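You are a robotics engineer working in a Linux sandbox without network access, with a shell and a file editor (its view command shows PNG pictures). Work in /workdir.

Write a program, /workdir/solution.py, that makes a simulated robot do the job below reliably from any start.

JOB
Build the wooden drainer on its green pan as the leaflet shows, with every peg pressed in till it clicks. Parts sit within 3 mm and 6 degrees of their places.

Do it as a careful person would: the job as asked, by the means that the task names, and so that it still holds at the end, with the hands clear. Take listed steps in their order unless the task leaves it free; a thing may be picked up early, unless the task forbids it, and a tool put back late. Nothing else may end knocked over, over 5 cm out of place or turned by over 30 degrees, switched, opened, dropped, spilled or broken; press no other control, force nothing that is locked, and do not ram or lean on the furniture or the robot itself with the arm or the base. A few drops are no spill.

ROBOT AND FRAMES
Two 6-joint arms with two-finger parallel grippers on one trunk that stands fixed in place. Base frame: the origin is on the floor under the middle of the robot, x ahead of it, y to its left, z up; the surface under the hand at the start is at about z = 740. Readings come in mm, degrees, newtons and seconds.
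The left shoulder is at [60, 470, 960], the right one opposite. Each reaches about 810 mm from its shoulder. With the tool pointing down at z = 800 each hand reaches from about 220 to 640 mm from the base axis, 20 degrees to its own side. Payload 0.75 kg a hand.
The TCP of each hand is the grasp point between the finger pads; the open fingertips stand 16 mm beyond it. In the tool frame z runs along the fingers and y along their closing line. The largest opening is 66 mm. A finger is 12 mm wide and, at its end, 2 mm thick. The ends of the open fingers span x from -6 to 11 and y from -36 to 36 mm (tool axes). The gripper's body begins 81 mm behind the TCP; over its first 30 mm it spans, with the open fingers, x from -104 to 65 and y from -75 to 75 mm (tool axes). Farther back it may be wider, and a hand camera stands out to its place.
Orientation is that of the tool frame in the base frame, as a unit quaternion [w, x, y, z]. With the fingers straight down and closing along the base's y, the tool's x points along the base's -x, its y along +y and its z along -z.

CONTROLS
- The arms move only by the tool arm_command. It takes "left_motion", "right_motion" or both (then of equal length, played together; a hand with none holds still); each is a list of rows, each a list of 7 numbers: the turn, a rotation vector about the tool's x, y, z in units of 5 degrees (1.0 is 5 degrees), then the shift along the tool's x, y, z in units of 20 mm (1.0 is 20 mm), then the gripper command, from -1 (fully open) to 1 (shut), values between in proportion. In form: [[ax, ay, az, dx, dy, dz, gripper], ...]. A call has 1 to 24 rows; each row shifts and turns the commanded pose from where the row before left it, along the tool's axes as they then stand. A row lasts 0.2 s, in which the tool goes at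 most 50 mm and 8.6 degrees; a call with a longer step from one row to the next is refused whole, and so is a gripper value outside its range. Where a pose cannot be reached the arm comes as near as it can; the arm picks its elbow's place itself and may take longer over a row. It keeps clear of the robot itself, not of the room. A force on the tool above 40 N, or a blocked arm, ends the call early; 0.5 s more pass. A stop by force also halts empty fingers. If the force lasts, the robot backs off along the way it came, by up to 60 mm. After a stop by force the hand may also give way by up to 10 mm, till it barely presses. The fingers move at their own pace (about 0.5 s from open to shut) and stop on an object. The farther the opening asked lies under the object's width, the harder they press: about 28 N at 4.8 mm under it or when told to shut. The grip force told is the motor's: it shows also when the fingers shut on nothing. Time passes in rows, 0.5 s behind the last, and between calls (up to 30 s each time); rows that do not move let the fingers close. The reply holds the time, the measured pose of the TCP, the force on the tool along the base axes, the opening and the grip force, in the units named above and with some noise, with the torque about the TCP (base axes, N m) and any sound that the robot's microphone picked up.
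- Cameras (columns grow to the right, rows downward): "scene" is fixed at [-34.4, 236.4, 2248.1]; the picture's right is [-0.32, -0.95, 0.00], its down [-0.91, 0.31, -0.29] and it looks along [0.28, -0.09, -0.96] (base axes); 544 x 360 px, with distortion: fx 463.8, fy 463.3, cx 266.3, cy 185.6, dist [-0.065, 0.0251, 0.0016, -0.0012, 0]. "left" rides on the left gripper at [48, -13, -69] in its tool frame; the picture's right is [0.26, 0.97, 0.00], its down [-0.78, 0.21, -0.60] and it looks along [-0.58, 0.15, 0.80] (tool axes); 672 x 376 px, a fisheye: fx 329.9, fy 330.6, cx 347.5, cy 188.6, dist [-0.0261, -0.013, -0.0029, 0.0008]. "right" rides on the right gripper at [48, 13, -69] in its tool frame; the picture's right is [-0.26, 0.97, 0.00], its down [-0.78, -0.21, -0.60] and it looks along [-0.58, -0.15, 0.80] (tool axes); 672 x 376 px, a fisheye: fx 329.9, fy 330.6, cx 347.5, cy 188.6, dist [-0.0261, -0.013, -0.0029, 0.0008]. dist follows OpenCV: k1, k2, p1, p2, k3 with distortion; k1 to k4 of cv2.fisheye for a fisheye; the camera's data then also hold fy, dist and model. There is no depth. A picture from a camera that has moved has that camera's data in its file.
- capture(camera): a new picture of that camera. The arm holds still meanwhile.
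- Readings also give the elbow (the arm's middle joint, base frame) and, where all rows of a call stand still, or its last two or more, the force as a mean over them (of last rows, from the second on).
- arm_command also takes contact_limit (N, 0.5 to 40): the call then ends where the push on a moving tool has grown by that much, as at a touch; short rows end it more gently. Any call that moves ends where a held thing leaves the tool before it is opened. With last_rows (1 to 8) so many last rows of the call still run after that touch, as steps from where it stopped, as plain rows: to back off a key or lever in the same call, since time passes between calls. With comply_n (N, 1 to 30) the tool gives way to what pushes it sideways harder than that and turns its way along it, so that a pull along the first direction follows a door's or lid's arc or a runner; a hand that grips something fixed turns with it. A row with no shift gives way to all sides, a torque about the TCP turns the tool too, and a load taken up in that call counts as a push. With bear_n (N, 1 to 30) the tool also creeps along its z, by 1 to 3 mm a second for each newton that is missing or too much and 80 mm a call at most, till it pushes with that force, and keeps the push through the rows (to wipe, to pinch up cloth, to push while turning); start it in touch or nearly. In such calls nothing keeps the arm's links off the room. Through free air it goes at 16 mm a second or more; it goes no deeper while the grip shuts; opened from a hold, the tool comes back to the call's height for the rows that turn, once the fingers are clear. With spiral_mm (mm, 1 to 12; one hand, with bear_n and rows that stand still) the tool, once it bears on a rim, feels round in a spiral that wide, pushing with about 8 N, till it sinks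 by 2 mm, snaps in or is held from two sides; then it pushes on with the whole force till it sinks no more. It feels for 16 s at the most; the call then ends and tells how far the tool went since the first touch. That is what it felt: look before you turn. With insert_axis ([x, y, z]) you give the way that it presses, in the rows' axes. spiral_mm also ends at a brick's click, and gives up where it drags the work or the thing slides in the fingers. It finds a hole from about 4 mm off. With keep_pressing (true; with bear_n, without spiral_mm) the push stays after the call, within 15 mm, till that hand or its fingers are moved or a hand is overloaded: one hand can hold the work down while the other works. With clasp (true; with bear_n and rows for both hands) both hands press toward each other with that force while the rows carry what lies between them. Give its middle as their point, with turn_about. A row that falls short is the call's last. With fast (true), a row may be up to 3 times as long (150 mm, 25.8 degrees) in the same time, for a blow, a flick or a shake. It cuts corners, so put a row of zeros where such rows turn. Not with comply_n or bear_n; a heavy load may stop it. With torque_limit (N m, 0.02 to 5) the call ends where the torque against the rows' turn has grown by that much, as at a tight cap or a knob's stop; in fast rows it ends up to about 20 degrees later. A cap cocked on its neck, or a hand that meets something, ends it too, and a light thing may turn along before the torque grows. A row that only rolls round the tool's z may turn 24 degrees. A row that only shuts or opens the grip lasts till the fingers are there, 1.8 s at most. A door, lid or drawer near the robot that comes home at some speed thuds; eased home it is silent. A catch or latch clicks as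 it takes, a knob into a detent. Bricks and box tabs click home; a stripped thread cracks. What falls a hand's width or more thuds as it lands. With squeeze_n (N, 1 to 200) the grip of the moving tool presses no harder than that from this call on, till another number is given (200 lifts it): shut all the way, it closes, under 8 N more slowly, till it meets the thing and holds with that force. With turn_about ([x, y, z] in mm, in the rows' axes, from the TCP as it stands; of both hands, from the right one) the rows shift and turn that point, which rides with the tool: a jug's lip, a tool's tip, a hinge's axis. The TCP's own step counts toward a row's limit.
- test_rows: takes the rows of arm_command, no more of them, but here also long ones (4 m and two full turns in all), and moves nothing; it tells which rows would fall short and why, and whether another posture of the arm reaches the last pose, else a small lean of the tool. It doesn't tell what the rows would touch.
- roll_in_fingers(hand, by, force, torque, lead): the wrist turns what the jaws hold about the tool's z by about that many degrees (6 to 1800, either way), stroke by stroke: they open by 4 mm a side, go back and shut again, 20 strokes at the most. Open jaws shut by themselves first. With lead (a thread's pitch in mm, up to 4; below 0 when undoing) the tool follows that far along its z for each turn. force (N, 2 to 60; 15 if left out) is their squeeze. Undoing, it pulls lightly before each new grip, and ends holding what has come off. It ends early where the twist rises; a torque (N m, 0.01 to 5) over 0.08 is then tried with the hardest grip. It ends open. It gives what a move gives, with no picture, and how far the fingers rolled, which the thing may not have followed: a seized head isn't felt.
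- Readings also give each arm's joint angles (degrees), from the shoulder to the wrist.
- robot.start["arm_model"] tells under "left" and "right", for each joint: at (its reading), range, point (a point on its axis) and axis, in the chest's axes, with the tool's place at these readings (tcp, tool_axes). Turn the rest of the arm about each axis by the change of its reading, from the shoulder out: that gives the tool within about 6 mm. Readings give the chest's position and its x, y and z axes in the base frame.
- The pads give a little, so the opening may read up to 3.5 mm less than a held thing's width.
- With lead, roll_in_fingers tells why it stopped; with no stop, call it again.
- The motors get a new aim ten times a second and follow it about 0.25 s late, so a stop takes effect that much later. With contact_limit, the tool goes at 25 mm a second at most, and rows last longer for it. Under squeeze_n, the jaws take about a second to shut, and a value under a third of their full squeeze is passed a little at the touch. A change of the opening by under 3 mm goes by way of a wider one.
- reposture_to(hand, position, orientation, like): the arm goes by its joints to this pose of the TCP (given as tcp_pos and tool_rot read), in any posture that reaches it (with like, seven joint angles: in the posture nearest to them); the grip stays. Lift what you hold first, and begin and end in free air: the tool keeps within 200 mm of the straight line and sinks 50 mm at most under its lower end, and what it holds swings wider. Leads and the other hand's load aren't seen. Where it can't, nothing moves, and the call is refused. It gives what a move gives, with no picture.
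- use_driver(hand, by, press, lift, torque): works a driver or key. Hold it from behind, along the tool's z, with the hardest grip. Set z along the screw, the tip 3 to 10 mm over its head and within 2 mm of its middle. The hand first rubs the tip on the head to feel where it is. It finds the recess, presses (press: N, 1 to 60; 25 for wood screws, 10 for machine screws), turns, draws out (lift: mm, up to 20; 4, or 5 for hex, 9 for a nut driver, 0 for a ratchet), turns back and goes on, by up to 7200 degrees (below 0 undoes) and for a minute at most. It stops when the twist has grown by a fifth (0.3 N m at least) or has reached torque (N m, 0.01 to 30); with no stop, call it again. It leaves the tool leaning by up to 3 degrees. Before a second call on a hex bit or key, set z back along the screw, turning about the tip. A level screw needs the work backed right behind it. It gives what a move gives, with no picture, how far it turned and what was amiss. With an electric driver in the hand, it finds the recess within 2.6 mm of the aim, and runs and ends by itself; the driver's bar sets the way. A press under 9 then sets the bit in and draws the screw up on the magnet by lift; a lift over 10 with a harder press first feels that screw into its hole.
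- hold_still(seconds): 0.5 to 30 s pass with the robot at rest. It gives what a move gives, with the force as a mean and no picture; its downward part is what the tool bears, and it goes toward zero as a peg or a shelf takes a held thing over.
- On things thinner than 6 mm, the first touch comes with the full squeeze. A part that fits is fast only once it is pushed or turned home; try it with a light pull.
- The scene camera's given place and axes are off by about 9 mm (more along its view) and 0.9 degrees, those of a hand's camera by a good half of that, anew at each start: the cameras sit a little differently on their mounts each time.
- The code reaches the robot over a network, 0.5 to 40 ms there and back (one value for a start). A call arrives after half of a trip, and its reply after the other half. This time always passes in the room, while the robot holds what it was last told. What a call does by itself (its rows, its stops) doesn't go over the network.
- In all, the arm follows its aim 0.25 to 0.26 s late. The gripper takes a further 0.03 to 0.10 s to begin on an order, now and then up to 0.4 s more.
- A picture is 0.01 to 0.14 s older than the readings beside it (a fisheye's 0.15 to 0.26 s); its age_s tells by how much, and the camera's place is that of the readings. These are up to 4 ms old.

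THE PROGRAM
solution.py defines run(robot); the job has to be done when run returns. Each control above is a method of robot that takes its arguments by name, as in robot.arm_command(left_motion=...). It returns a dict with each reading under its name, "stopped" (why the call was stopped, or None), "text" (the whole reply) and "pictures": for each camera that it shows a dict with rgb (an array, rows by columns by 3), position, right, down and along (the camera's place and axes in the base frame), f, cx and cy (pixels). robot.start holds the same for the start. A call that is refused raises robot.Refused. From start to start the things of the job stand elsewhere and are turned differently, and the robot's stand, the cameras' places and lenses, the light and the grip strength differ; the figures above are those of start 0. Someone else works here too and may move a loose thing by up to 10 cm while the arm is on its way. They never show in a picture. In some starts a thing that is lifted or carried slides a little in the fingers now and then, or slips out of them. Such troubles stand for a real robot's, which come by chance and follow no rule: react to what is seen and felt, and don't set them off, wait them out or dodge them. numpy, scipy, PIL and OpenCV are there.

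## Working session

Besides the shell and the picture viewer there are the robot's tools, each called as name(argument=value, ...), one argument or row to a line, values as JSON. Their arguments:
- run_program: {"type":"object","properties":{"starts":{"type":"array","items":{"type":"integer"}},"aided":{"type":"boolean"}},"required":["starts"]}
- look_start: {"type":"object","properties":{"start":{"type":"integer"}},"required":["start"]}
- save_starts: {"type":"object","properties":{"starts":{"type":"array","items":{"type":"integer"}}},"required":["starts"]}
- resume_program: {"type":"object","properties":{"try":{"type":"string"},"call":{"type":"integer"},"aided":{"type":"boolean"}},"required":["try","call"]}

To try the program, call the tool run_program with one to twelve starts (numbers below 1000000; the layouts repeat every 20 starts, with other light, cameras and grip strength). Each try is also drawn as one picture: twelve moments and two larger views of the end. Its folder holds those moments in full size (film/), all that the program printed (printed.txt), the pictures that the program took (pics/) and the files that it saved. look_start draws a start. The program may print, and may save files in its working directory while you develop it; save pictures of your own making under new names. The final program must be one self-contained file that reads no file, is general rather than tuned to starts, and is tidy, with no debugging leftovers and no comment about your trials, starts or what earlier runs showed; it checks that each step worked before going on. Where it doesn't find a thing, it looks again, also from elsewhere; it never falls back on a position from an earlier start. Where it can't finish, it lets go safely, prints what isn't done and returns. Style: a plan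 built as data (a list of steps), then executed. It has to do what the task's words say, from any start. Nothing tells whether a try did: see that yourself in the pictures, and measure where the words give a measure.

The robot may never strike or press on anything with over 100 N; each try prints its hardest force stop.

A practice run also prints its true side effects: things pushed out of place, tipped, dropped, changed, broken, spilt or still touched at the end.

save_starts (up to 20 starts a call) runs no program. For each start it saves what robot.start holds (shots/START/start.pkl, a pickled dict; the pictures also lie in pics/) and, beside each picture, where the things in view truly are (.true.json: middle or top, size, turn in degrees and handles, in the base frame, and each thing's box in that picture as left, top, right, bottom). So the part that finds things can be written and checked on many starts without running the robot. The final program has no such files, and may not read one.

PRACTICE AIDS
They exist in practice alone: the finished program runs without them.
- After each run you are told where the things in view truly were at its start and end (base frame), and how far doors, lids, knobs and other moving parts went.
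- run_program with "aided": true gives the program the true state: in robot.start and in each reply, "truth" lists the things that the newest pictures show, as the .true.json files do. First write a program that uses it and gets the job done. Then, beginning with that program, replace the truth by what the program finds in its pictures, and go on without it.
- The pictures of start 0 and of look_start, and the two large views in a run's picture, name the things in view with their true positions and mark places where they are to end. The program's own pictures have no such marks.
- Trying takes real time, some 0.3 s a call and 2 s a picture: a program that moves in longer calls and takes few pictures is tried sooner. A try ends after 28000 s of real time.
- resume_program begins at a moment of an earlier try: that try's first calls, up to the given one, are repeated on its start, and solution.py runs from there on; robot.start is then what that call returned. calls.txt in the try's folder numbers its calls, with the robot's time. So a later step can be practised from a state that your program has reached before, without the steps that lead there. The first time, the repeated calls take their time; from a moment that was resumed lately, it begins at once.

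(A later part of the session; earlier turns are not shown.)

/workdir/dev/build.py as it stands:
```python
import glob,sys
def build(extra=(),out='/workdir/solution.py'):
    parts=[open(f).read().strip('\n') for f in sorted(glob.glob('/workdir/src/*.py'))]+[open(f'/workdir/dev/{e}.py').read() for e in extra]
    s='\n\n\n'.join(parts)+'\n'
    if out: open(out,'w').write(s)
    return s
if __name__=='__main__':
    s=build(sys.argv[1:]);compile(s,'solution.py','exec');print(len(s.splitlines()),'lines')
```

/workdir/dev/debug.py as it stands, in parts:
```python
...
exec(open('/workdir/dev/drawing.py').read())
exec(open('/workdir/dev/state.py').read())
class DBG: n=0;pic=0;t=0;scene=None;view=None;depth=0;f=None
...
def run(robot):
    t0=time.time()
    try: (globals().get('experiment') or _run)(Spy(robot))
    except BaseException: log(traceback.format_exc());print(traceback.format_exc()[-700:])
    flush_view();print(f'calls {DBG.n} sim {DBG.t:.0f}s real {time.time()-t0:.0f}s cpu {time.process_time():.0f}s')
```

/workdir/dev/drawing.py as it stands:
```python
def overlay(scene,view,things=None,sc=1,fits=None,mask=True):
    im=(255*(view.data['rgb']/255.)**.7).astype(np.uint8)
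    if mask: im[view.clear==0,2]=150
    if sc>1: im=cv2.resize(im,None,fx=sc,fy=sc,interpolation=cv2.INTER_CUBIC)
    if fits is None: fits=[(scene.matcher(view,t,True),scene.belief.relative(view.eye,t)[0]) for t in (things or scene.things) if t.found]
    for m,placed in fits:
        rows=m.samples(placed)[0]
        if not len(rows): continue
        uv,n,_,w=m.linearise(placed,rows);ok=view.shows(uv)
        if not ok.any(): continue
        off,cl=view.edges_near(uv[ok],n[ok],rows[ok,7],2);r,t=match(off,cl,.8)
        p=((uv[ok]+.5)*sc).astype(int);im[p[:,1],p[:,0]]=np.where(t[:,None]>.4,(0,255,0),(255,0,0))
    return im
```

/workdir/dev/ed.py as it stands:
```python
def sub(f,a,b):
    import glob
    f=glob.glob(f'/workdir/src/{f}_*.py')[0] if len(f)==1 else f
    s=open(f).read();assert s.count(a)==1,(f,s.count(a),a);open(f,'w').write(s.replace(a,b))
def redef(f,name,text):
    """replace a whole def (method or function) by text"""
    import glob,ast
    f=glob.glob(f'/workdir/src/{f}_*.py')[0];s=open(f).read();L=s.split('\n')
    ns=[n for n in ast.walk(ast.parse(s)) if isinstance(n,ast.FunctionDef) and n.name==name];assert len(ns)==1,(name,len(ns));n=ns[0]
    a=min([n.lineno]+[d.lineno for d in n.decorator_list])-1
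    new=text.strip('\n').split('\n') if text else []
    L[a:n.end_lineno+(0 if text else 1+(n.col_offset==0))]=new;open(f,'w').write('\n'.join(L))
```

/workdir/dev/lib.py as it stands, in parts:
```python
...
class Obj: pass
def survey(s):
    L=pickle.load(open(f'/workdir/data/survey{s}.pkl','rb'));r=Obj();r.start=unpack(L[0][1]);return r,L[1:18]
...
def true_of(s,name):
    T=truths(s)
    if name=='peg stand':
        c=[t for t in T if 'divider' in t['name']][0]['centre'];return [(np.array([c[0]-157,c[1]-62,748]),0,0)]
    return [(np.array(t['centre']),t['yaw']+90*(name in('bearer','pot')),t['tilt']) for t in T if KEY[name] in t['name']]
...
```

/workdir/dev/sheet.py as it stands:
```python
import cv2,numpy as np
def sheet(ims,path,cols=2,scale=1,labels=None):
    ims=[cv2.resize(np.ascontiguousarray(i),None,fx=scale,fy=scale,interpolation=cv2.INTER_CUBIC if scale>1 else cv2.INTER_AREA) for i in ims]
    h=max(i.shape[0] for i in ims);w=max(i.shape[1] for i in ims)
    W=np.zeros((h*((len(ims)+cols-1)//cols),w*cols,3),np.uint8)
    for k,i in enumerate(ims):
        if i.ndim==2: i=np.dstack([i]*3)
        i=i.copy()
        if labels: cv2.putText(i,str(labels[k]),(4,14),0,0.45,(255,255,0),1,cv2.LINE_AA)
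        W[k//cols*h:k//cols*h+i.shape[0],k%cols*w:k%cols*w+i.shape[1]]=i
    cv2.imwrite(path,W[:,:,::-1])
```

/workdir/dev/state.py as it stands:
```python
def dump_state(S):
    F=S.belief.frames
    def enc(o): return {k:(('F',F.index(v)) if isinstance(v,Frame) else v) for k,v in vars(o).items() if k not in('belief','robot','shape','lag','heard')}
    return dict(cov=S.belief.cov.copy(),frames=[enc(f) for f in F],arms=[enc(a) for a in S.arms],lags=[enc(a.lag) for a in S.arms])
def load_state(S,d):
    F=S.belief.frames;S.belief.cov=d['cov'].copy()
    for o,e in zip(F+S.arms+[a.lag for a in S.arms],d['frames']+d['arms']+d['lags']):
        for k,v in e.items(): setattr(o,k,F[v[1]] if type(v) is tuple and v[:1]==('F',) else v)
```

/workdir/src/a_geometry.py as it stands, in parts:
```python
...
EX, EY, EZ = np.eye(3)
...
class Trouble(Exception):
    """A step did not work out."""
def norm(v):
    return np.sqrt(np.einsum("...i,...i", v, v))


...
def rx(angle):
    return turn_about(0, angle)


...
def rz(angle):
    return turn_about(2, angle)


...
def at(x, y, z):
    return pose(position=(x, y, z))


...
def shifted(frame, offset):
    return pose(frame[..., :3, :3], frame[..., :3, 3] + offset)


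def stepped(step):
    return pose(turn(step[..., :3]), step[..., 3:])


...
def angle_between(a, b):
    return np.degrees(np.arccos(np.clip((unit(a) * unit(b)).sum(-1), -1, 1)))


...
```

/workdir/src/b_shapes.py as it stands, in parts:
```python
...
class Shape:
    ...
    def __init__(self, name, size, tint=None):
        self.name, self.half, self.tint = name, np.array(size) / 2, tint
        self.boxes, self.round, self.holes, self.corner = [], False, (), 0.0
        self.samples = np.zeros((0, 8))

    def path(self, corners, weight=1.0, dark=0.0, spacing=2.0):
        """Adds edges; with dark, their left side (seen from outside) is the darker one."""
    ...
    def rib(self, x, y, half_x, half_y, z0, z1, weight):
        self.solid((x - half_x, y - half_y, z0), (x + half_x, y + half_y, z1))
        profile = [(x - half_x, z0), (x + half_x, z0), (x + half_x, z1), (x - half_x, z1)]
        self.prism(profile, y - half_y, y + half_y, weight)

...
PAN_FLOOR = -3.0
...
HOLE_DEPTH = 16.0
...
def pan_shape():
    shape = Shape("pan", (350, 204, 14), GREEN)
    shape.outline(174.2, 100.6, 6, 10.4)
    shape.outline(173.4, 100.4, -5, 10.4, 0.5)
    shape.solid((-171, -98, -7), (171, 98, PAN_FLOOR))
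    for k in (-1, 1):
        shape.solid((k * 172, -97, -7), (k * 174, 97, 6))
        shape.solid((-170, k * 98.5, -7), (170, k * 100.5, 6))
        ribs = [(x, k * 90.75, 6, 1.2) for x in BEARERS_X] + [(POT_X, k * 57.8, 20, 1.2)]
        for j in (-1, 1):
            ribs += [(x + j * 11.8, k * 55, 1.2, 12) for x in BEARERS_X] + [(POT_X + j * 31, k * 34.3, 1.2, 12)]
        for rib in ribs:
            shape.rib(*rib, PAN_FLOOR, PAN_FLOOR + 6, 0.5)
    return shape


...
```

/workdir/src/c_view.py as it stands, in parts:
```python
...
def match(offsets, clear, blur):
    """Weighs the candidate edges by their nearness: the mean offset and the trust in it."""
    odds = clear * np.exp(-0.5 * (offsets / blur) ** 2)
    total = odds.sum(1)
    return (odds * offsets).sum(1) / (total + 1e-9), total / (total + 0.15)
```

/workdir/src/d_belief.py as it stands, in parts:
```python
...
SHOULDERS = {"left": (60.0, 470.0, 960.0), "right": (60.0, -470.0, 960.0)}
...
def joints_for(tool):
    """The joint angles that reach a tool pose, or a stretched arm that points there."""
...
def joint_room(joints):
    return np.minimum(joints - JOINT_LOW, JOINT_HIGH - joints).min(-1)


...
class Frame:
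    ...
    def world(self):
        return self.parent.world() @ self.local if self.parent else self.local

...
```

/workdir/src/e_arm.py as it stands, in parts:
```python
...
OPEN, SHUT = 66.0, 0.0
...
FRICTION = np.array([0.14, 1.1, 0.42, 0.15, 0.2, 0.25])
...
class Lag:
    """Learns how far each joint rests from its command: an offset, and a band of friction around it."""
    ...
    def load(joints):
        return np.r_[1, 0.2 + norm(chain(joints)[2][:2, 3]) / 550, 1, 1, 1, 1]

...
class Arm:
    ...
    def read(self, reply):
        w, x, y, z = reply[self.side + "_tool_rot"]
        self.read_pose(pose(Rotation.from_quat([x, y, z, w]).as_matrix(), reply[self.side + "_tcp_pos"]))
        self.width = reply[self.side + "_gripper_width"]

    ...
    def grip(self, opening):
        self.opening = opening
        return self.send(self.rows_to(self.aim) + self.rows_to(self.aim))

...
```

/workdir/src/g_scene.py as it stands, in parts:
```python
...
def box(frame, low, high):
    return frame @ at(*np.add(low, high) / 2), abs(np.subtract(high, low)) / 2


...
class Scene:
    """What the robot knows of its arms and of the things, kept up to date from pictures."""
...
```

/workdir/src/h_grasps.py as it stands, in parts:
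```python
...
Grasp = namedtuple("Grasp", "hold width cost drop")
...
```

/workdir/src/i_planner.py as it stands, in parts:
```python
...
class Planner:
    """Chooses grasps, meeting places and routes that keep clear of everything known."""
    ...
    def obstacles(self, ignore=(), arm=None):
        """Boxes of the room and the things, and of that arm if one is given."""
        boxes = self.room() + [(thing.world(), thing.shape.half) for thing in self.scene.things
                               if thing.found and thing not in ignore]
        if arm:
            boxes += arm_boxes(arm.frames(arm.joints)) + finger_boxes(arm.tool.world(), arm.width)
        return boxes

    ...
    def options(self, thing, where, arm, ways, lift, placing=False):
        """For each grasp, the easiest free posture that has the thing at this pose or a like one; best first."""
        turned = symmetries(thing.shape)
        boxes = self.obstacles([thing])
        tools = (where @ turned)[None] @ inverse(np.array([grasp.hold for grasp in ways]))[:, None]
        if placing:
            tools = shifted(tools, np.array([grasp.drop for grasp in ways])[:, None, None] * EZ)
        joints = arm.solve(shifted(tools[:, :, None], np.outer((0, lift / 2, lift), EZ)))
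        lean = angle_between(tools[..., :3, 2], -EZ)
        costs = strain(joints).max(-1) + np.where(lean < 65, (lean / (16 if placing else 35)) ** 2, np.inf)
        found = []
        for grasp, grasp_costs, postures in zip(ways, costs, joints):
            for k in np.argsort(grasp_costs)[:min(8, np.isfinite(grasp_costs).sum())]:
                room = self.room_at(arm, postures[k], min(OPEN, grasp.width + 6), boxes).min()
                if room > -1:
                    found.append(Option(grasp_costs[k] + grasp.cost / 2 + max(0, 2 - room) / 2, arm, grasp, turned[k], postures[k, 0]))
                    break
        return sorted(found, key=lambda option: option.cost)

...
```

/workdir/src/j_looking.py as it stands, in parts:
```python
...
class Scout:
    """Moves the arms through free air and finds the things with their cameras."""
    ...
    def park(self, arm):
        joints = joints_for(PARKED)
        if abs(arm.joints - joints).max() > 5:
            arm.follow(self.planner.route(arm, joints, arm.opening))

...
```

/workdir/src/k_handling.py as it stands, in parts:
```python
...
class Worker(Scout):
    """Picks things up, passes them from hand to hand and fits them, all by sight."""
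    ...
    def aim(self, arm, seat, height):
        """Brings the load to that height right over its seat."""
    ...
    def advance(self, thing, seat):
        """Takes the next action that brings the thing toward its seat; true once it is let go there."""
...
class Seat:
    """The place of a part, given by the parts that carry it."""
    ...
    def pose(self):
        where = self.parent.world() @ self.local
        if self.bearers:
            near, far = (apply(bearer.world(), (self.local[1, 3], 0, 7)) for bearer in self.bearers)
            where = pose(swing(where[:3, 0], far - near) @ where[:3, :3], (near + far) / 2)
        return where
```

```bash
cd /workdir; python - <<'E'
exec(open('dev/ed.py').read())
sub('dev/state.py',"if isinstance(v,Frame) else v)","if isinstance(v,Frame) else ('G',*v) if isinstance(v,Grasp) else v)")
sub('dev/state.py',"if type(v) is tuple and v[:1]==('F',) else v)","if type(v) is tuple and v[:1]==('F',) else Grasp(*v[1:]) if type(v) is tuple and v[:1]==('G',) else v)")
sub('dev/debug.py',"print(traceback.format_exc()[-700:])","print(traceback.format_exc()[-200:])")
E
python dev/build.py debug x_s; cut -c1-150 runs/010_start10/log.txt | grep -v say | awk '/find glass/{p=1} p' | head -40; grep say runs/010_start10/log.txt | head -3
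```

```text
1744 lines
[30] find glass rail,plate rail,plate rail,bearer,bearer t=65
[31]    mov r [ 210. -471. 1041.] err [-0.3 -0.2  1.3] 0.4deg q [ -0. -40. 128.   0.  93.   0.]
[32]    saw plate rail sc0.82 sh0.91 [566. 535. 756.] 7 2
[32]    saw glass rail sc0.80 sh1.00 [402. 408. 757.] 179 2
[32]    saw plate rail sc0.75 sh1.00 [407. 359. 748.] 179 1
[32]    saw plate rail sc0.70 sh1.00 [395. 357. 768.] 179 1
[32]    saw bearer sc0.70 sh1.00 [474. 305. 757.] 180 1
[32]    saw bearer sc0.62 sh1.00 [456. 251. 757.] 8 0
[33]    mov l [536. 501. 974.] err [-0.1 -1.1 -0.5] 0.4deg q [  4.  36.  54.   0. 105.  -4.]
[34]    saw plate rail sc0.86 sh1.00 [577. 543. 753.] 6 6
[35]    mov l [364. 387. 973.] err [ 0.4  0.7 -1.5] 0.4deg q [-15.   3. 105.  -0.  88.  -5.]
[36]    saw plate rail sc0.85 sh0.95 [407. 362. 762.] 178 1
[36]    saw glass rail sc0.85 sh0.96 [409. 412. 762.] 178 3
[36]    saw bearer sc0.72 sh1.00 [479. 307. 759.] 0 1
[37]    mov l [431. 290. 976.] err [-0.6 -0.9  1.5] 0.5deg q [-26.  21.  79.   0.  95.  -4.]
[38]    saw bearer sc0.75 sh1.00 [463. 254. 761.] 7 0
[38] STEP 0 bearer
[38] pick bearer  t=84
[38] seize left bearer   42.0 t=84
[39]    mov l [452. 307. 833.] err [-0.2 -0.5  0.8] 0.2deg q [-23.  24. 102.   1.  54. -23.]
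[40]    trk bearer True sc0.75 n288 sh0.80 [-0.4  0.7 -0.3  0.4  0.3  2.5]
[41]    mov l [452. 307. 806.] err [-0.4 -0.7  0.6] 0.3deg
[42]    trk bearer True sc0.77 n259 sh0.80 [ 0.  -0.1 -0.1  0.   0.1  0. ]
[43]    mov l [452. 309. 786.] err [-0.2  0.7 -1. ] 0.4deg
[44]    trk bearer True sc0.75 n229 sh0.80 [ 0.2 -0.5 -0.1  0.3 -0.1 -0.4]
[45]    mov l [452. 307. 775.] err [-0.3 -0.5  0.6] 0.2deg
[46]    trk bearer True sc0.79 n232 sh0.81 [ 0.2 -0.  -0.   0.2  0.  -0.1]
[48]    mov l [451. 308. 806.] err [-2.1  0.6 -4.1] 0.6deg
[49] Traceback (most recent call last):
  File "solution.py", line 1729, in run
    try: (globals().get('experiment') or _run)(Spy(robot))
         ~~~~~~~~~~~~~~~~~~~~~~~~~~~~~~~~~~~~~^^^^^^^^^^^^
  File "solution.py", line 1742, in experiment
    if W.advance(t,seat): break
       ~~~~~~~~~^^^^^^^^
  File "solution.py", line 1630, in advance
    self.pick(thing, self.planner.best_pick(thing, seat.pose(), lift))
    ~~~~~~~~~^^^^^^^^^^^^^^^^^^^^^^^^^^^^^^^^^^^^^^^^^^^^^^^^^^^^^^^^^
  File "solution.py", line 1691, in <lambda>
    old=getattr(cls,name);setattr(cls,name,lambda *a,**k:fn(old,*a,**k))
```

run_program(
  starts=[10],
  aided=true,
)

```text
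start 10: the program ran to its end; ended at 97 s after 50 calls; force stops 0; side effects: dr bearer0 is still touched; picture: runs/011_start10/film.png
truly, at the start (base frame, mm): green drainer pan middle [403.0, 41.0, 747.0], turned -93.0 degrees; notched bearer middle [475.0, 310.0, 761.0], turned -90.0 degrees; notched bearer middle [458.0, 255.0, 761.0], turned -83.0 degrees; plate rail middle [573.0, 543.0, 752.0], turned -173.0 degrees; plate rail middle [403.0, 363.0, 760.0], turned -1.0 degrees; glass rail middle [404.0, 413.0, 760.0], turned -1.0 degrees; cream cutlery pot middle [327.0, -460.0, 782.0], turned -91.0 degrees; green pot divider middle [475.0, -248.0, 798.0], turned -90.0 degrees; short drainer peg middle [270.0, -218.0, 786.0], turned -90.0 degrees; short drainer peg middle [270.0, -264.0, 786.0], turned -90.0 degrees; short drainer peg middle [270.0, -310.0, 786.0], turned -90.0 degrees; short drainer peg middle [270.0, -356.0, 786.0], turned -90.0 degrees; short drainer peg middle [270.0, -402.0, 786.0], turned -90.0 degrees; short drainer peg middle [318.0, -218.0, 786.0], turned -90.0 degrees; short drainer peg middle [318.0, -264.0, 786.0], turned -90.0 degrees; short drainer peg middle [318.0, -310.0, 786.0], turned -90.0 degrees
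truly, at the end (base frame, mm): green drainer pan middle [403.0, 41.0, 747.0], turned -93.0 degrees; notched bearer middle [476.0, 311.0, 794.0], turned -90.0 degrees; notched bearer middle [458.0, 255.0, 761.0], turned -83.0 degrees; plate rail middle [573.0, 543.0, 752.0], turned -173.0 degrees; plate rail middle [403.0, 363.0, 760.0], turned -1.0 degrees; glass rail middle [404.0, 413.0, 760.0], turned -1.0 degrees; cream cutlery pot middle [327.0, -460.0, 782.0], turned -91.0 degrees; green pot divider middle [475.0, -248.0, 798.0], turned -90.0 degrees; short drainer peg middle [270.0, -218.0, 786.0], turned -90.0 degrees; short drainer peg middle [270.0, -264.0, 786.0], turned -90.0 degrees; short drainer peg middle [270.0, -310.0, 786.0], turned -90.0 degrees; short drainer peg middle [270.0, -356.0, 786.0], turned -90.0 degrees; short drainer peg middle [270.0, -402.0, 786.0], turned -90.0 degrees; short drainer peg middle [318.0, -218.0, 786.0], turned -90.0 degrees; short drainer peg middle [318.0, -264.0, 786.0], turned -90.0 degrees; short drainer peg middle [318.0, -310.0, 786.0], turned -90.0 degrees
      ~~~~~~~~~^^^^^^^^
  File "solution.py", line 1642, in advance
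    raise Trouble(f"the {thing.name} cannot be placed as it is held")
<run_path>.Trouble: the bearer cannot be placed as it is held

calls 50 sim 98s real 80s cpu 16s
```

```bash
cd /workdir; python - <<'E'
exec(open('dev/ed.py').read())
sub('b','''        self.samples = np.zeros((0, 8))
''','''        self.samples, self.bulk = np.zeros((0, 8)), [(-self.half, self.half)]
''')
sub('b','''            shape.rib(*rib, PAN_FLOOR, PAN_FLOOR + 6, 0.5)
''','''            shape.rib(*rib, PAN_FLOOR, PAN_FLOOR + 6, 0.5)
    shape.bulk = [(-shape.half, (175, 102, PAN_FLOOR + 6))] + [(low, high) for low, high in shape.boxes if high[2] > 5]
''')
sub('i','''[(thing.world(), thing.shape.half) for thing in self.scene.things
                               if thing.found and thing not in ignore]''','''[box(thing.world(), *corners) for thing in self.scene.things
                               if thing.found and thing not in ignore for corners in thing.shape.bulk]''')
sub('i','if room > -1:','if room > (-3 if arm.load else -1):')
E
cat > dev/fake.py <<'E'
# perfect world without vision: tests logic and planning
exec(open('/workdir/dev/lib.py').read())
class Fake:
    class Refused(Exception): pass
    def __init__(s,n):
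        s.n=n;s.start=pickle.load(open(f'/workdir/shots/{n}/start.pkl','rb'));s.T={};s.w={};s.hold={};s.calls=0;s.t=0;s.minroom=99
        for k in SHOULDERS:
            w,x,y,z=s.start[k+'_tool_rot'];s.T[k]=pose(Rotation.from_quat([x,y,z,w]).as_matrix(),s.start[k+'_tcp_pos']);s.w[k]=66;s.hold[k]=0
    def arm_command(s,**kw):
        s.calls+=1
        for k in SHOULDERS:
            for r in kw.get(k+'_motion',[]):
                assert norm(np.array(r[:3]))*5<8.6 and norm(np.array(r[3:6]))*20<50 and abs(r[6])<=1
                s.T[k]=s.T[k]@stepped(np.array(r[:6])*(5,5,5,20,20,20));o=(1-r[6])*33;s.w[k]=max(o,s.hold[k]);s.t+=.2
                s.minroom=min(s.minroom,joint_room(joints_for(shifted(s.T[k],-np.array(SHOULDERS[k])))))
        s.t+=.5;r={'stopped':None,'text':'click','time_s':s.t}
        for k in SHOULDERS:
            r[k+'_tool_rot']=np.roll(Rotation.from_matrix(s.T[k][:3,:3]).as_quat(),1);r[k+'_tcp_pos']=s.T[k][:3,3];r[k+'_gripper_width']=s.w[k]
        return r
FRICTION[:]=1e-6
Lag.learn=lambda *a:pose()
def _cap(S,arm=None): S.robot.calls+=1;v=Obj();v.eye=arm.eye if arm else S.overhead;return v
Scene.capture=_cap;Scene.track=lambda *a,**k:True
def _survey(W):
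    S=W.scene
    for n in('pan','peg stand','pot','bearer','plate rail','glass rail'):
        for t,(c,y,tl) in zip([t for t in S.things if t.name==n],true_of(S.robot.n,n)): t.local=pose(rz(y)@rx(90*(tl>45)),c)
    for t in S.things: t.found=True
    for a in S.arms: W.park(a)
Scout.survey=_survey
_sz=Worker.seize
def _seize(W,arm,thing,grasp,*a): W.scene.robot.hold[arm.side]=grasp.width;OUT.append(arm.side[0]);return _sz(W,arm,thing,grasp,*a)
Worker.seize=_seize
_rl=Worker.release
def _rel(W,arm,*a): OUT.append(f'{angle_between(arm.tool.world()[:3,2],-EZ):.0f} ');W.scene.robot.hold[arm.side]=0;return _rl(W,arm,*a)
Worker.release=_rel
OUT=[]
def _tr(s,*a): OUT.append(f'<{a[0]}>');Exception.__init__(s,*a)
Trouble.__init__=_tr
def log(*a): pass
def dump_state(S): return 0
class DBG: n=0
def job(n):
    import traceback,io,contextlib
    OUT.clear();r=Fake(n);t0=time.process_time();os.chdir('/tmp');b=io.StringIO()
    try:
        with contextlib.redirect_stdout(b): (globals().get('experiment') or run)(r)
    except Trouble: pass
    except Exception: OUT.append(traceback.format_exc()[-600:])
    return f'{n} cpu{time.process_time()-t0:.0f} t{r.t:.0f} c{r.calls} room{r.minroom:.0f} '+''.join(OUT)[:900]
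if __name__=='__main__':
    from multiprocessing import Pool
    A=sys.argv[1:]
    if A and not A[0].isdigit(): exec(open(f'/workdir/dev/{A.pop(0)}.py').read())
    print('\n'.join(Pool(2).map(job,list(map(int,A)) or range(20),1)))
E
cat > dev/x_s.py <<'E'
def experiment(robot):
    S=Scene(robot);W=Worker(S,Planner(S));W.survey()
    g,p1,p2,b1,b2=S.bars;pegs=S.things[8:21]
    todo=[(b1,Seat(S.pan,pose(rz(90),(-130,0,10)))),(b2,Seat(S.pan,pose(rz(90),(60,0,10))))]+[(t,Seat(S.pan,at(-35,y,17),[b1,b2])) for t,y in((p1,0),(g,62),(p2,-62))]
    todo+=[(t,Seat(r,at(x,0,12-HOLE_DEPTH+t.shape.half[2]))) for t,(r,x) in zip(pegs[10:]+pegs[:10],[(r,x) for r in(g,p1,p2) for x in r.shape.holes])]
    todo+=[(S.pot,Seat(S.pan,pose(rz(90),(133,0,39.5)))),(S.divider,Seat(S.pot,pose(rz(90),(0,0,10))))]
    for k,(t,seat) in enumerate(todo):
        log('STEP',k,t.name)
        for _ in range(4):
            if W.advance(t,seat): break
        S.left.grip(OPEN);pickle.dump(dump_state(S),open(f'state{DBG.n}.pkl','wb'))
E
export OMP_NUM_THREADS=1 OPENBLAS_NUM_THREADS=1; time python dev/fake.py x_s 10 6 3 0 11 13
```

```text
10 cpu19 t769 c753 room1 l1 l8 l1 l1 l1 rl6 rl7 r8 rl5 rl2 r12 r4 r1 rl5 r12 r4 r1 r4 r1 r1 
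6 cpu21 t833 c759 room1 l1 l1 l1 l1 l1 rl6 rl6 r16 rl5 rl1 rl1 r12 r8 rl1 rl5 rl9 r8 r1 r1 r1 
3 cpu18 t881 c806 room1 l1 l7 l1 l7 l1 rl6 rl2 rl10 rl6 rl6 rl6 rl6 r12 rl5 rl5 rl6 r8 r4 r1 r7 
0 cpu26 t869 c785 room2 l1 l1 l1 l1 l1 rl1 rl2 rl2 l12 rl1 rl1 rl10 rl10 l20 rl9 rl9 rl9 r8 r7 r7 
11 cpu20 t889 c802 room0 l1 l7 l1 l7 l1 rl6 rl2 rl14 rl1 rl2 rl6 rl2 r12 rl5 rl6 rl6 r9 r4 r15 r7 
13 cpu23 t922 c821 room4 l1 l7 l1 l1 l1 rl6 rl2 rl10 l17 rl2 rl2 rl6 rl2 rl5 rl5 rl5 rl6 rl6 r7 r23 
real	1m12.162s
user	2m6.661s
sys	0m0.887s
```

```bash
cd /workdir; python dev/build.py debug x_s
```

```text
1747 lines
```

run_program(
  starts=[10],
  aided=true,
)

```text
start 10: the program ran to its end; ended at 103 s after 52 calls; force stops 0; side effects: dr bearer0 is still touched; dr bearer0 does not stay where it was left; picture: runs/012_start10/film.png
truly, at the start (base frame, mm): green drainer pan middle [403.0, 41.0, 747.0], turned -93.0 degrees; notched bearer middle [475.0, 310.0, 761.0], turned -90.0 degrees; notched bearer middle [458.0, 255.0, 761.0], turned -83.0 degrees; plate rail middle [573.0, 543.0, 752.0], turned -173.0 degrees; plate rail middle [403.0, 363.0, 760.0], turned -1.0 degrees; glass rail middle [404.0, 413.0, 760.0], turned -1.0 degrees; cream cutlery pot middle [327.0, -460.0, 782.0], turned -91.0 degrees; green pot divider middle [475.0, -248.0, 798.0], turned -90.0 degrees; short drainer peg middle [270.0, -218.0, 786.0], turned -90.0 degrees; short drainer peg middle [270.0, -264.0, 786.0], turned -90.0 degrees; short drainer peg middle [270.0, -310.0, 786.0], turned -90.0 degrees; short drainer peg middle [270.0, -356.0, 786.0], turned -90.0 degrees; short drainer peg middle [270.0, -402.0, 786.0], turned -90.0 degrees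; short drainer peg middle [318.0, -218.0, 786.0], turned -90.0 degrees; short drainer peg middle [318.0, -264.0, 786.0], turned -90.0 degrees; short drainer peg middle [318.0, -310.0, 786.0], turned -90.0 degrees
truly, at the end (base frame, mm): green drainer pan middle [403.0, 41.0, 747.0], turned -93.0 degrees; notched bearer middle [409.0, 174.0, 787.0], turned -92.0 degrees; notched bearer middle [458.0, 255.0, 761.0], turned -83.0 degrees; plate rail middle [573.0, 543.0, 752.0], turned -173.0 degrees; plate rail middle [403.0, 363.0, 760.0], turned -1.0 degrees; glass rail middle [404.0, 413.0, 760.0], turned -1.0 degrees; cream cutlery pot middle [327.0, -460.0, 782.0], turned -91.0 degrees; green pot divider middle [475.0, -248.0, 798.0], turned -90.0 degrees; short drainer peg middle [270.0, -218.0, 786.0], turned -90.0 degrees; short drainer peg middle [270.0, -264.0, 786.0], turned -90.0 degrees; short drainer peg middle [270.0, -310.0, 786.0], turned -90.0 degrees; short drainer peg middle [270.0, -356.0, 786.0], turned -90.0 degrees; short drainer peg middle [270.0, -402.0, 786.0], turned -90.0 degrees; short drainer peg middle [318.0, -218.0, 786.0], turned -90.0 degrees; short drainer peg middle [318.0, -264.0, 786.0], turned -90.0 degrees; short drainer peg middle [318.0, -310.0, 786.0], turned -90.0 degrees
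ine 1722, in f
    log(_n,*map(_nm,a),f't={DBG.t:.0f}');r=old(s,*a,**k)
                                           ~~~^^^^^^^^^^
TypeError: Worker.miss() takes 2 positional arguments but 3 were given

calls 52 sim 103s real 93s cpu 20s
```

```bash
cd /workdir; python - <<'E'
exec(open('dev/ed.py').read())
sub('dev/debug.py',"    old=getattr(cls,name);setattr","    old=getattr(cls,name)\n    if isinstance(vars(cls).get(name),staticmethod): old=(lambda o:lambda s,*a,**k:o(*a,**k))(old)\n    setattr")
E
python dev/build.py debug x_s;  cut -c1-150 runs/012_start10/log.txt | awk '/^.46/{p=1} /Traceback/{p=0} p'
```

```text
1749 lines
[46]    mov l [455. 307. 775.] err [0.1 0.  0.5] 0.3deg
[47]    trk bearer True sc0.78 n230 sh0.81 [ 0.3 -0.2 -0.   0.2 -0.4  0.2]
[49]    mov l [456. 307. 808.] err [ 1.5 -0.  -0.7] 0.3deg
[50]    trk bearer True sc0.74 n203 sh0.72 [-0.8 -0.2  0.3 -0.6  0.  -0.9]
[50] place left   t=100
[51]    mov l [388. 171. 800.] err [-1.1  1.4 -0. ] 0.1deg q [-42.  31.  98.  -0.  52. -39.]
[51] aim left  8.5 t=103
[52]    trk pan True sc0.71 n80 sh0.10 [ 0.1 -0.  -0.3  0.8  1.  -0.6]
[52]    trk pan True sc0.72 n81 sh0.10 [ 0.  -0.  -0.1 -0.   0.2 -0.3]
[52]    trk bearer True sc0.76 n203 sh0.72 [-0.1  0.   0.  -0.   0.  -0. ]
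[52] miss bearer  t=103
```

run_program(
  starts=[10],
  aided=true,
)

```text
start 10: the program ran to its end; ended at 1107 s after 902 calls; force stops 0; side effects: dr pot is still touched; picture: runs/013_start10/film.png
truly, at the start (base frame, mm): green drainer pan middle [403.0, 41.0, 747.0], turned -93.0 degrees; notched bearer middle [475.0, 310.0, 761.0], turned -90.0 degrees; notched bearer middle [458.0, 255.0, 761.0], turned -83.0 degrees; plate rail middle [573.0, 543.0, 752.0], turned -173.0 degrees; plate rail middle [403.0, 363.0, 760.0], turned -1.0 degrees; glass rail middle [404.0, 413.0, 760.0], turned -1.0 degrees; cream cutlery pot middle [327.0, -460.0, 782.0], turned -91.0 degrees; green pot divider middle [475.0, -248.0, 798.0], turned -90.0 degrees; short drainer peg middle [270.0, -218.0, 786.0], turned -90.0 degrees; short drainer peg middle [270.0, -264.0, 786.0], turned -90.0 degrees; short drainer peg middle [270.0, -310.0, 786.0], turned -90.0 degrees; short drainer peg middle [270.0, -356.0, 786.0], turned -90.0 degrees; short drainer peg middle [270.0, -402.0, 786.0], turned -90.0 degrees; short drainer peg middle [318.0, -218.0, 786.0], turned -90.0 degrees; short drainer peg middle [318.0, -264.0, 786.0], turned -90.0 degrees; short drainer peg middle [318.0, -310.0, 786.0], turned -90.0 degrees
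truly, at the end (base frame, mm): green drainer pan middle [407.0, 41.0, 747.0], turned -93.0 degrees; notched bearer middle [415.0, 171.0, 758.0], turned -93.0 degrees; notched bearer middle [403.0, -19.0, 758.0], turned -93.0 degrees; plate rail middle [409.0, 76.0, 765.0], turned 87.0 degrees; plate rail middle [347.0, 79.0, 765.0], turned -93.0 degrees; glass rail middle [471.0, 73.0, 765.0], turned -93.0 degrees; cream cutlery pot middle [386.0, -140.0, 807.0], turned -105.0 degrees; green pot divider middle [475.0, -248.0, 798.0], turned -90.0 degrees; short drainer peg middle [413.0, 147.0, 801.0], turned -172.0 degrees; short drainer peg middle [411.0, 112.0, 801.0], turned -59.0 degrees; short drainer peg middle [409.0, 75.0, 801.0], turned -32.0 degrees; short drainer peg middle [407.0, 39.0, 801.0], turned -66.0 degrees; short drainer peg middle [405.0, 3.0, 801.0], turned -61.0 degrees; short drainer peg middle [351.0, 151.0, 801.0], turned 30.0 degrees; short drainer peg middle [321.0, 112.0, 751.0], turned 175.0 degrees; short drainer peg middle [347.0, 79.0, 801.0], turned 143.0 degrees
*k)
                                           ~~~^^^^^^^^^^
  File "solution.py", line 1617, in place
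    raise Trouble(f"the {thing.name} does not go in")
<run_path>.Trouble: the pot does not go in

calls 902 sim 1107s real 1387s cpu 120s
```

View /workdir/runs/013_start10/film.png

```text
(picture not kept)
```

```bash
cd /workdir; cat > dev/brief.py <<'E'
import sys,re,glob
d=glob.glob(f'/workdir/runs/{sys.argv[1]}*')[0];o='';last=''
for l in open(d+'/log.txt'):
    m=re.match(r'\[(\d+)\] +(\S+) ?(.*)',l)
    if not m: continue
    n,k,r=m.groups()
    if k=='STEP': o+=f'\n[{n}] {r}: '
    elif k=='seize': o+=r[0].upper()
    elif k=='aim': o+=f' aim[{n}]';last=k
    elif k=='sink' and not r.startswith('->'): o+=' s'+r.split()[1][:-2]+':';last=k
    elif k in('wiggle',): o+='w'
    elif k=='release': o+=' rel';last=k
    elif k=='miss' and r.startswith('->'):
        v=[float(x) for x in r[4:-1].split()]
        o+='.' if last=='aim' else f'{v[5]:.1f},' if last=='sink' else '('+' '.join(f'{x:.1f}' for x in v)+')'
    elif k=='say': o+=f'<{r[:70]}>'
    elif k=='TROUBLE': o+=f' !{r}'
    elif k=='trk' and ' True' not in r: o+='?' if 'None' in r else 'X'
print(o)
E
python dev/brief.py 013
```

```text
[39] 0 bearer: L aim[51]....... s0:5.2,w5.0,w2.2,w1.4, rel(-0.3 -0.3 0.3 -2.1 1.0 1.2)
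[77] 1 bearer: L aim[89]....... s0:0.2, rel(-0.6 0.0 -0.0 -1.4 1.2 0.3)
[110] 2 plate rail: L aim[124]??.??.??.??.??.??.??. s12:??9.9, s3:??8.7,w??3.1, rel??(0.5 0.5 -0.1 -1.3 -0.6 2.1)
[148] 3 glass rail: L aim[160]??.??.??.??. s12:??8.8, s3:??2.2, rel??(-0.2 0.5 0.4 -1.7 -0.7 2.3)
[176] 4 plate rail: L aim[188]??.??.??.??.??.??. s12:??12.3, s3:??10.6,w??5.0,w??3.2, rel??(-0.3 0.7 0.1 -1.6 -0.6 3.1)
[212] 5 tall peg: RL aim[242]... s9:3.9,1.0,0.9,-0.1,X-1.5, rel(3.0 -1.8 0.3 0.9 3.4 -1.1)
[262] 6 tall peg: RL aim[292]....... s9:5.0,0.3,-0.6,-1.0,X-3.3, rel(-0.7 0.4 -0.0 -1.6 -1.0 -1.6)
[321] 7 tall peg: R aim[334]....... s9:<heard: snap>2.6,2.4,1.6,0.5,-13.0, relX(-1.2 -1.0 0.0 2.0 -1.1 -0.2)
[363] 8 short peg: RLX aim[392].... s9:5.0,1.5,1.5,1.2,-0.4, rel(-0.7 -0.9 0.1 0.7 0.0 0.4)
[414] 9 short peg: RL aim[444].... s9:10.2,-0.4,-1.1,-2.9,-6.5, relX(-1.1 0.3 -0.0 5.7 4.3 0.5)
[466] 10 short peg: R aim[479]....... s9:8.9,<heard: snap>2.9,2.4,-0.9,X-2.8, relX(-1.6 -3.1 0.2 3.7 -2.7 2.6)
[508] 11 short peg: R aim[520]....... s9:15.3,w10.2,<heard: snap>1.5,1.6,1.4,X-2.5, rel(-3.4 -4.0 0.4 4.9 -4.1 0.7)
[552] 12 short peg: R aim[564].... s9:12.3,w12.4,w4.9,0.4,<heard: snap>-1.8,-4.0,-5.2, rel(-0.8 -0.1 0.4 4.7 -5.3 -4.8)
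[592] 13 short peg: RL aim[620]....... s9:10.6,-0.7,-2.0,-2.4,-4.6, relX(-0.4 1.8 -0.2 2.6 3.8 -0.9)
[649] 14 short peg: R aim[662]....... s9:13.7,w14.1,w14.8,w10.4,-9.8,-16.9,-18.5,-23.4, relXX(-2.0 -4.3 -0.1 20.1 -13.2 -23.4)
[700] 15 short peg: R aim[713]....... s9:6.6,<heard: snap>1.1,0.9,1.2,-9.5, rel(0.0 -2.7 -0.2 8.4 -1.5 -9.9)
[742] 16 short peg: R aim[754]..... s9:7.0,<heard: snap>-1.4,-2.1,-2.9,?X-10.3, rel(-1.3 -2.1 -0.1 5.7 -2.3 -9.6)
[778] 17 short peg: R aim[790]....... s9:4.2,-1.2,<heard: snap>-2.4,-3.1,?-5.6, rel(-0.7 0.1 0.2 1.2 -0.2 -3.2)
[819] 18 pot: R aim[831]??.???.???.??.???.???.???. s0:???9.0,w???9.0,w???9.1,w??3.1, aim[854]???.??.??.???.???.??.??. s0:??5.6,w??6.4,w??7.3,w??8.9, aim[879]??.??.??.??.??.?.?. s0:??3.1,w??5.0,w??7.1,w???7.3, !the pot does not go in
```

```bash
cd /workdir
cat > dev/lg.sh <<'E'
awk -v a=$2 -v b=$3 '{n=substr($1,2)+0} n>=a&&n<=b' /workdir/runs/$1*/log.txt | grep -v -E "miss [a-z]|sink ->" | grep -E "${4:-.}" | sed -E 's/ +/ /g; s/\[ /[/g; s/ \]/]/g; s/\. / /g; s/\.\]/]/g; s/ True//; s/0\././g; s/([1-9])\.([0-9])/\1.\2/g' | cut -c1-150
E
sed -i 's#s/0\\././g; s/(\[1-9\])\\.(\[0-9\])/\\1.\\2/g#s/([^0-9])0\\./\\1./g#' dev/lg.sh
cat > dev/ov.py <<'E'
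import sys,glob,cv2;sys.path.insert(0,'/workdir/dev')
from sheet import sheet
d=glob.glob(f'/workdir/runs/{sys.argv[1]}*')[0];N=sys.argv[2:]
def get(n):
    if n.endswith('r'): return cv2.resize(cv2.imread(glob.glob(f'{d}/pics/{int(n[:-1]):03d}_*.png')[0]),None,fx=2,fy=2,interpolation=cv2.INTER_CUBIC)[:,:,::-1]
    return cv2.imread(f'{d}/ov/{n}.jpg')[:,:,::-1]
sheet([get(n) for n in N],'/workdir/view/a.png',min(2,len(N)),.75 if len(N)==1 else .5,N)
E
sh dev/lg.sh 013 51 76;  python dev/ov.py 013 62 136 674 843; ls runs/013*/pics | sed -n 40,46p
```

```text
[51] mov l [384 170 798] err [-1.3 .7 -1.6] .4deg q [-43 31 97 1 52 -40]
[51] aim left 8.5 t=103
[52] trk pan sc.68 n83 sh.10 [.2 -.1 -.4 -.1 1.4 -1.1]
[52] trk pan sc.68 n85 sh.10 [.1 -.1 -.2 -.1 .1 -.4]
[52] trk bearer sc.76 n205 sh.73 [.2 -0 .1 -0 0 0]
[52] miss -> [-.01 .43 -0 -4.25 .14 29.63]
[53] mov l [387 169 787] err [-.5 .2 .3] .4deg
[54] trk pan sc.67 n84 sh.10 [-.1 .2 .1 .2 0 .4]
[54] trk pan sc.67 n84 sh.10 [-.1 .2 .1 .1 0 .1]
[54] trk bearer sc.76 n207 sh.73 [.1 0 -0 0 -0 -.1]
[54] miss -> [.09 -.03 -.33 -.77 .32 16.43]
[55] mov l [388 169 781] err [1.1 .4 .6] .2deg
[56] trk pan sc.68 n83 sh.10 [.1 .1 .2 .3 .3 .1]
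[56] trk pan sc.67 n84 sh.10 [.1 .1 .2 .1 .2 0]
[56] trk bearer sc.78 n207 sh.73 [.1 0 -0 0 -0 -.1]
[56] miss -> [-.15 -.1 -.2 .89 .25 11.11]
[57] mov l [388 169 779] err [.8 .4 -0] .2deg
[58] trk pan sc.64 n90 sh.11 [-.1 0 .2 -.1 .2 -.2]
[58] trk pan sc.66 n90 sh.11 [-.1 .1 .1 -0 .2 -.2]
[58] trk bearer sc.77 n208 sh.73 [-0 -.1 -0 0 -0 0]
[58] miss -> [-.21 -.22 .06 .71 .14 9.41]
[59] mov l [387 168 779] err [.3 -.4 .2] .2deg
[60] trk pan sc.70 n93 sh.11 [-0 0 -.2 -0 -.2 .1]
[60] trk pan sc.70 n93 sh.11 [-0 0 -.1 0 -.2 0]
[60] trk bearer sc.78 n207 sh.73 [0 .1 -0 0 -0 -.1]
[60] miss -> [-.07 -.06 .18 .12 -.59 9.27]
[61] mov l [387 169 778] err [.4 -.2 -.6] .4deg
[62] trk pan sc.70 n93 sh.11 [-0 -.1 -.3 -.1 -.2 -.1]
[62] trk pan sc.70 n93 sh.11 [0 -.1 -.3 -.1 -.2 -.1]
[62] trk bearer sc.77 n208 sh.73 [-.1 -.4 -0 0 -0 0]
[62] miss -> [-.15 -.64 -.01 .37 -.51 8.26]
[63] mov l [387 169 778] err [-.1 -.1 -.1] .2deg
[64] trk pan sc.68 n92 sh.11 [-0 .1 .2 .2 .2 0]
[64] trk pan sc.68 n92 sh.11 [-0 .1 .2 .1 .2 -0]
[64] trk bearer sc.77 n208 sh.73 [-0 -.2 -0 0 -0 -.1]
[64] miss -> [-.06 -.43 .01 -.18 .2 8.59]
[64] sink left .0 t=112
[65] mov l [388 168 773] err [.9 -.9 3.6] .4deg F [-0 -0 -4] [-13.6, 9.8, 13.0]
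[66] trk pan sc.71 n98 sh.12 [-.1 0 -.2 .2 -.2 -0]
[66] trk pan sc.71 n99 sh.12 [-.1 0 -0 0 -.1 -0]
[66] trk bearer sc.80 n210 sh.73 [-0 -2.2 -.1 .1 -0 -.1]
[66] miss -> [-.23 -2.62 .39 .94 -.7 5.2]
[66] wiggle left 4.2 3.0 t=113
[67] mov l [387 168 773] err [-1.4 -.7 -.5] .3deg F [-0 -0 -4] [11.5, -12.3, -5.1]
[68] trk pan sc.69 n100 sh.12 [.1 .1 -0 -.2 .3 .2]
[68] trk pan sc.69 n100 sh.12 [0 0 0 0 0 .1]
[68] trk bearer sc.78 n199 sh.69 [.1 -2.8 -.3 .1 -0 -.1]
[68] miss -> [-.2 -2.59 .38 -1.46 -.68 5.01]
[68] wiggle left 4.0 6.0 t=118
[69] mov l [389 169 771] err [-.3 .5 -2.2] .4deg F [-0 -0 -4] [8.8, -9.7, -8.1]
[70] trk pan sc.75 n92 sh.11 [.3 -0 -.4 .5 1 -0]
[70] trk pan sc.75 n93 sh.11 [.2 -0 -0 -0 .1 -.1]
[70] trk bearer sc.77 n198 sh.67 [.2 -1 .2 .1 -0 -.1]
[70] miss -> [.1 -.57 .1 -2.69 1.46 2.23]
[70] wiggle left .0 9.0 t=123
[71] mov l [391 170 770] err [.1 1.7 .9] .1deg F [-0 -0 -4] [10.7, -9.0, -2.3]
[72] trk pan sc.74 n93 sh.11 [.3 -.1 -.3 -.8 1.2 .1]
[72] trk pan sc.75 n93 sh.11 [.2 -.1 -0 -.1 .2 0]
[72] trk bearer sc.75 n205 sh.68 [0 -.2 .2 .2 0 -.3]
[72] miss -> [.04 -.23 .23 -2.15 .92 1.45]
[72] release left pan t=128
[74] mov l [391 170 800] err [-0 -1.1 .2] .4deg
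[76] trk pan sc.80 n493 sh.43 [0 -.3 -0 -.3 .4 -.1]
[76] trk pan sc.76 n178 sh.22 [0 -.1 -.2 -0 .2 -.4]
[76] trk bearer sc.82 n316 sh.82 [-.3 -0 .1 .1 .1 -.4]
[76] miss -> [-.28 -.28 .31 -2.11 .96 1.22]
052_left.png
055_left.json
055_left.png
057_left.json
057_left.png
059_left.json
059_left.png[ WARN:0@0.017] global loadsave.cpp:275 findDecoder imread_('/workdir/runs/013_start10/ov/136.jpg'): can't open/read file: check file path/integrity
Traceback (most recent call last):
  File "/workdir/dev/ov.py", line 7, in <module>
    sheet([get(n) for n in N],'/workdir/view/a.png',min(2,len(N)),.75 if len(N)==1 else .5,N)
           ~~~^^^
  File "/workdir/dev/ov.py", line 6, in get
    return cv2.imread(f'{d}/ov/{n}.jpg')[:,:,::-1]
           ~~~~~~~~~~~~~~~~~~~~~~~~~~~~~^^^^^^^^^^
TypeError: 'NoneType' object is not subscriptable
```

View /workdir/view/a.png

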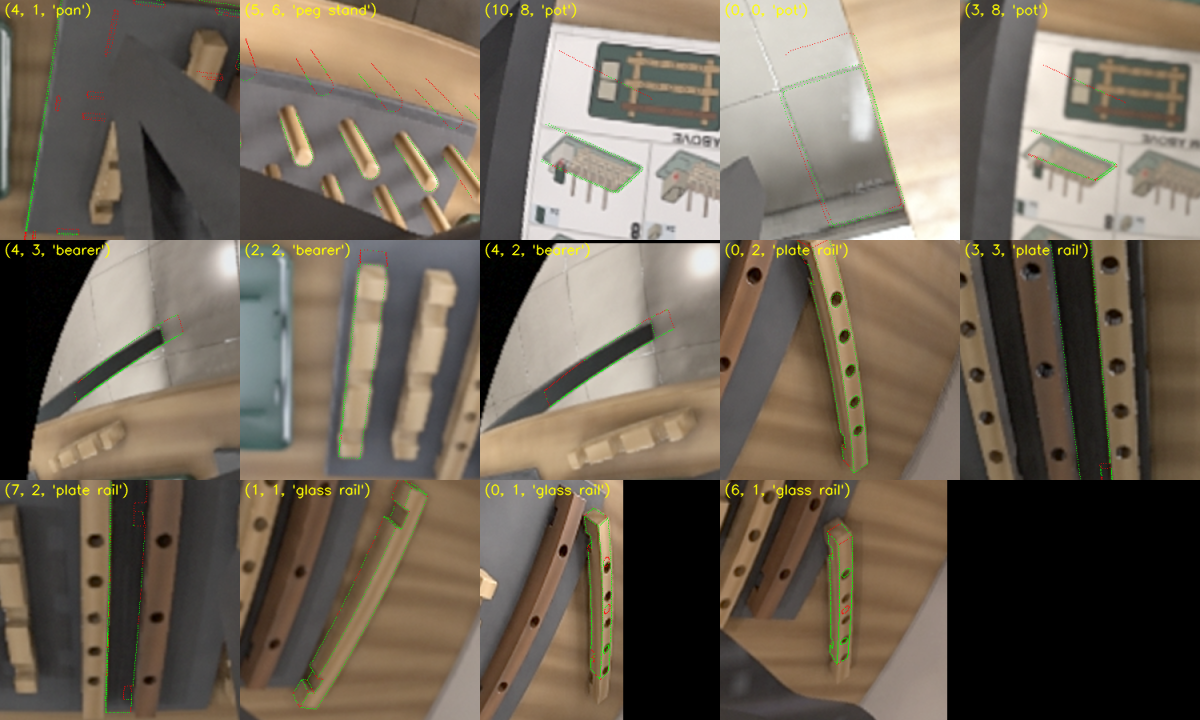

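```bash
cd /workdir; cat > dev/ov.py <<'E'
import sys,glob,cv2,os;sys.path.insert(0,'/workdir/dev')
from sheet import sheet
if os.path.exists('/workdir/view/a.png'): os.remove('/workdir/view/a.png')
d=glob.glob(f'/workdir/runs/{sys.argv[1]}*')[0];N=sys.argv[2:];L=[]
def get(n):
    global d
    if ':' in n: r,n=n.split(':');d=glob.glob(f'/workdir/runs/{r}*')[0]
    k=int(n.rstrip('r'))
    while not os.path.exists(f'{d}/ov/{k}.jpg') and k>0: k-=1
    L.append(k)
    if n.endswith('r'): return cv2.resize(cv2.imread(glob.glob(f'{d}/ov/{k}.png')[0]),None,fx=2,fy=2,interpolation=cv2.INTER_CUBIC)[:,:,::-1]
    return cv2.imread(f'{d}/ov/{k}.jpg')[:,:,::-1]
sheet([get(n) for n in N],'/workdir/view/a.png',min(2,len(N)),.75 if len(N)==1 else .5,L)
E
python dev/ov.py 013 62 136 674 843; ls runs/013*/pics/*.png | wc -l; ls runs/013*/ov/*.jpg | wc -l; ls runs/013*/pics | tail -3; du -sh runs/013*/*
```

```text
388
385
957_right.png
959_right.json
959_right.png
20K	runs/013_start10/calls.txt
2.7M	runs/013_start10/film
1.4M	runs/013_start10/film.png
132K	runs/013_start10/log.txt
163M	runs/013_start10/ov
116M	runs/013_start10/pics
4.0K	runs/013_start10/printed.txt
84K	runs/013_start10/solution.py
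284K	runs/013_start10/state110.pkl
284K	runs/013_start10/state148.pkl
284K	runs/013_start10/state176.pkl
284K	runs/013_start10/state212.pkl
288K	runs/013_start10/state262.pkl
288K	runs/013_start10/state321.pkl
288K	runs/013_start10/state363.pkl
288K	runs/013_start10/state414.pkl
288K	runs/013_start10/state466.pkl
288K	runs/013_start10/state508.pkl
288K	runs/013_start10/state552.pkl
288K	runs/013_start10/state592.pkl
288K	runs/013_start10/state649.pkl
288K	runs/013_start10/state700.pkl
288K	runs/013_start10/state742.pkl
284K	runs/013_start10/state77.pkl
288K	runs/013_start10/state778.pkl
288K	runs/013_start10/state819.pkl
```

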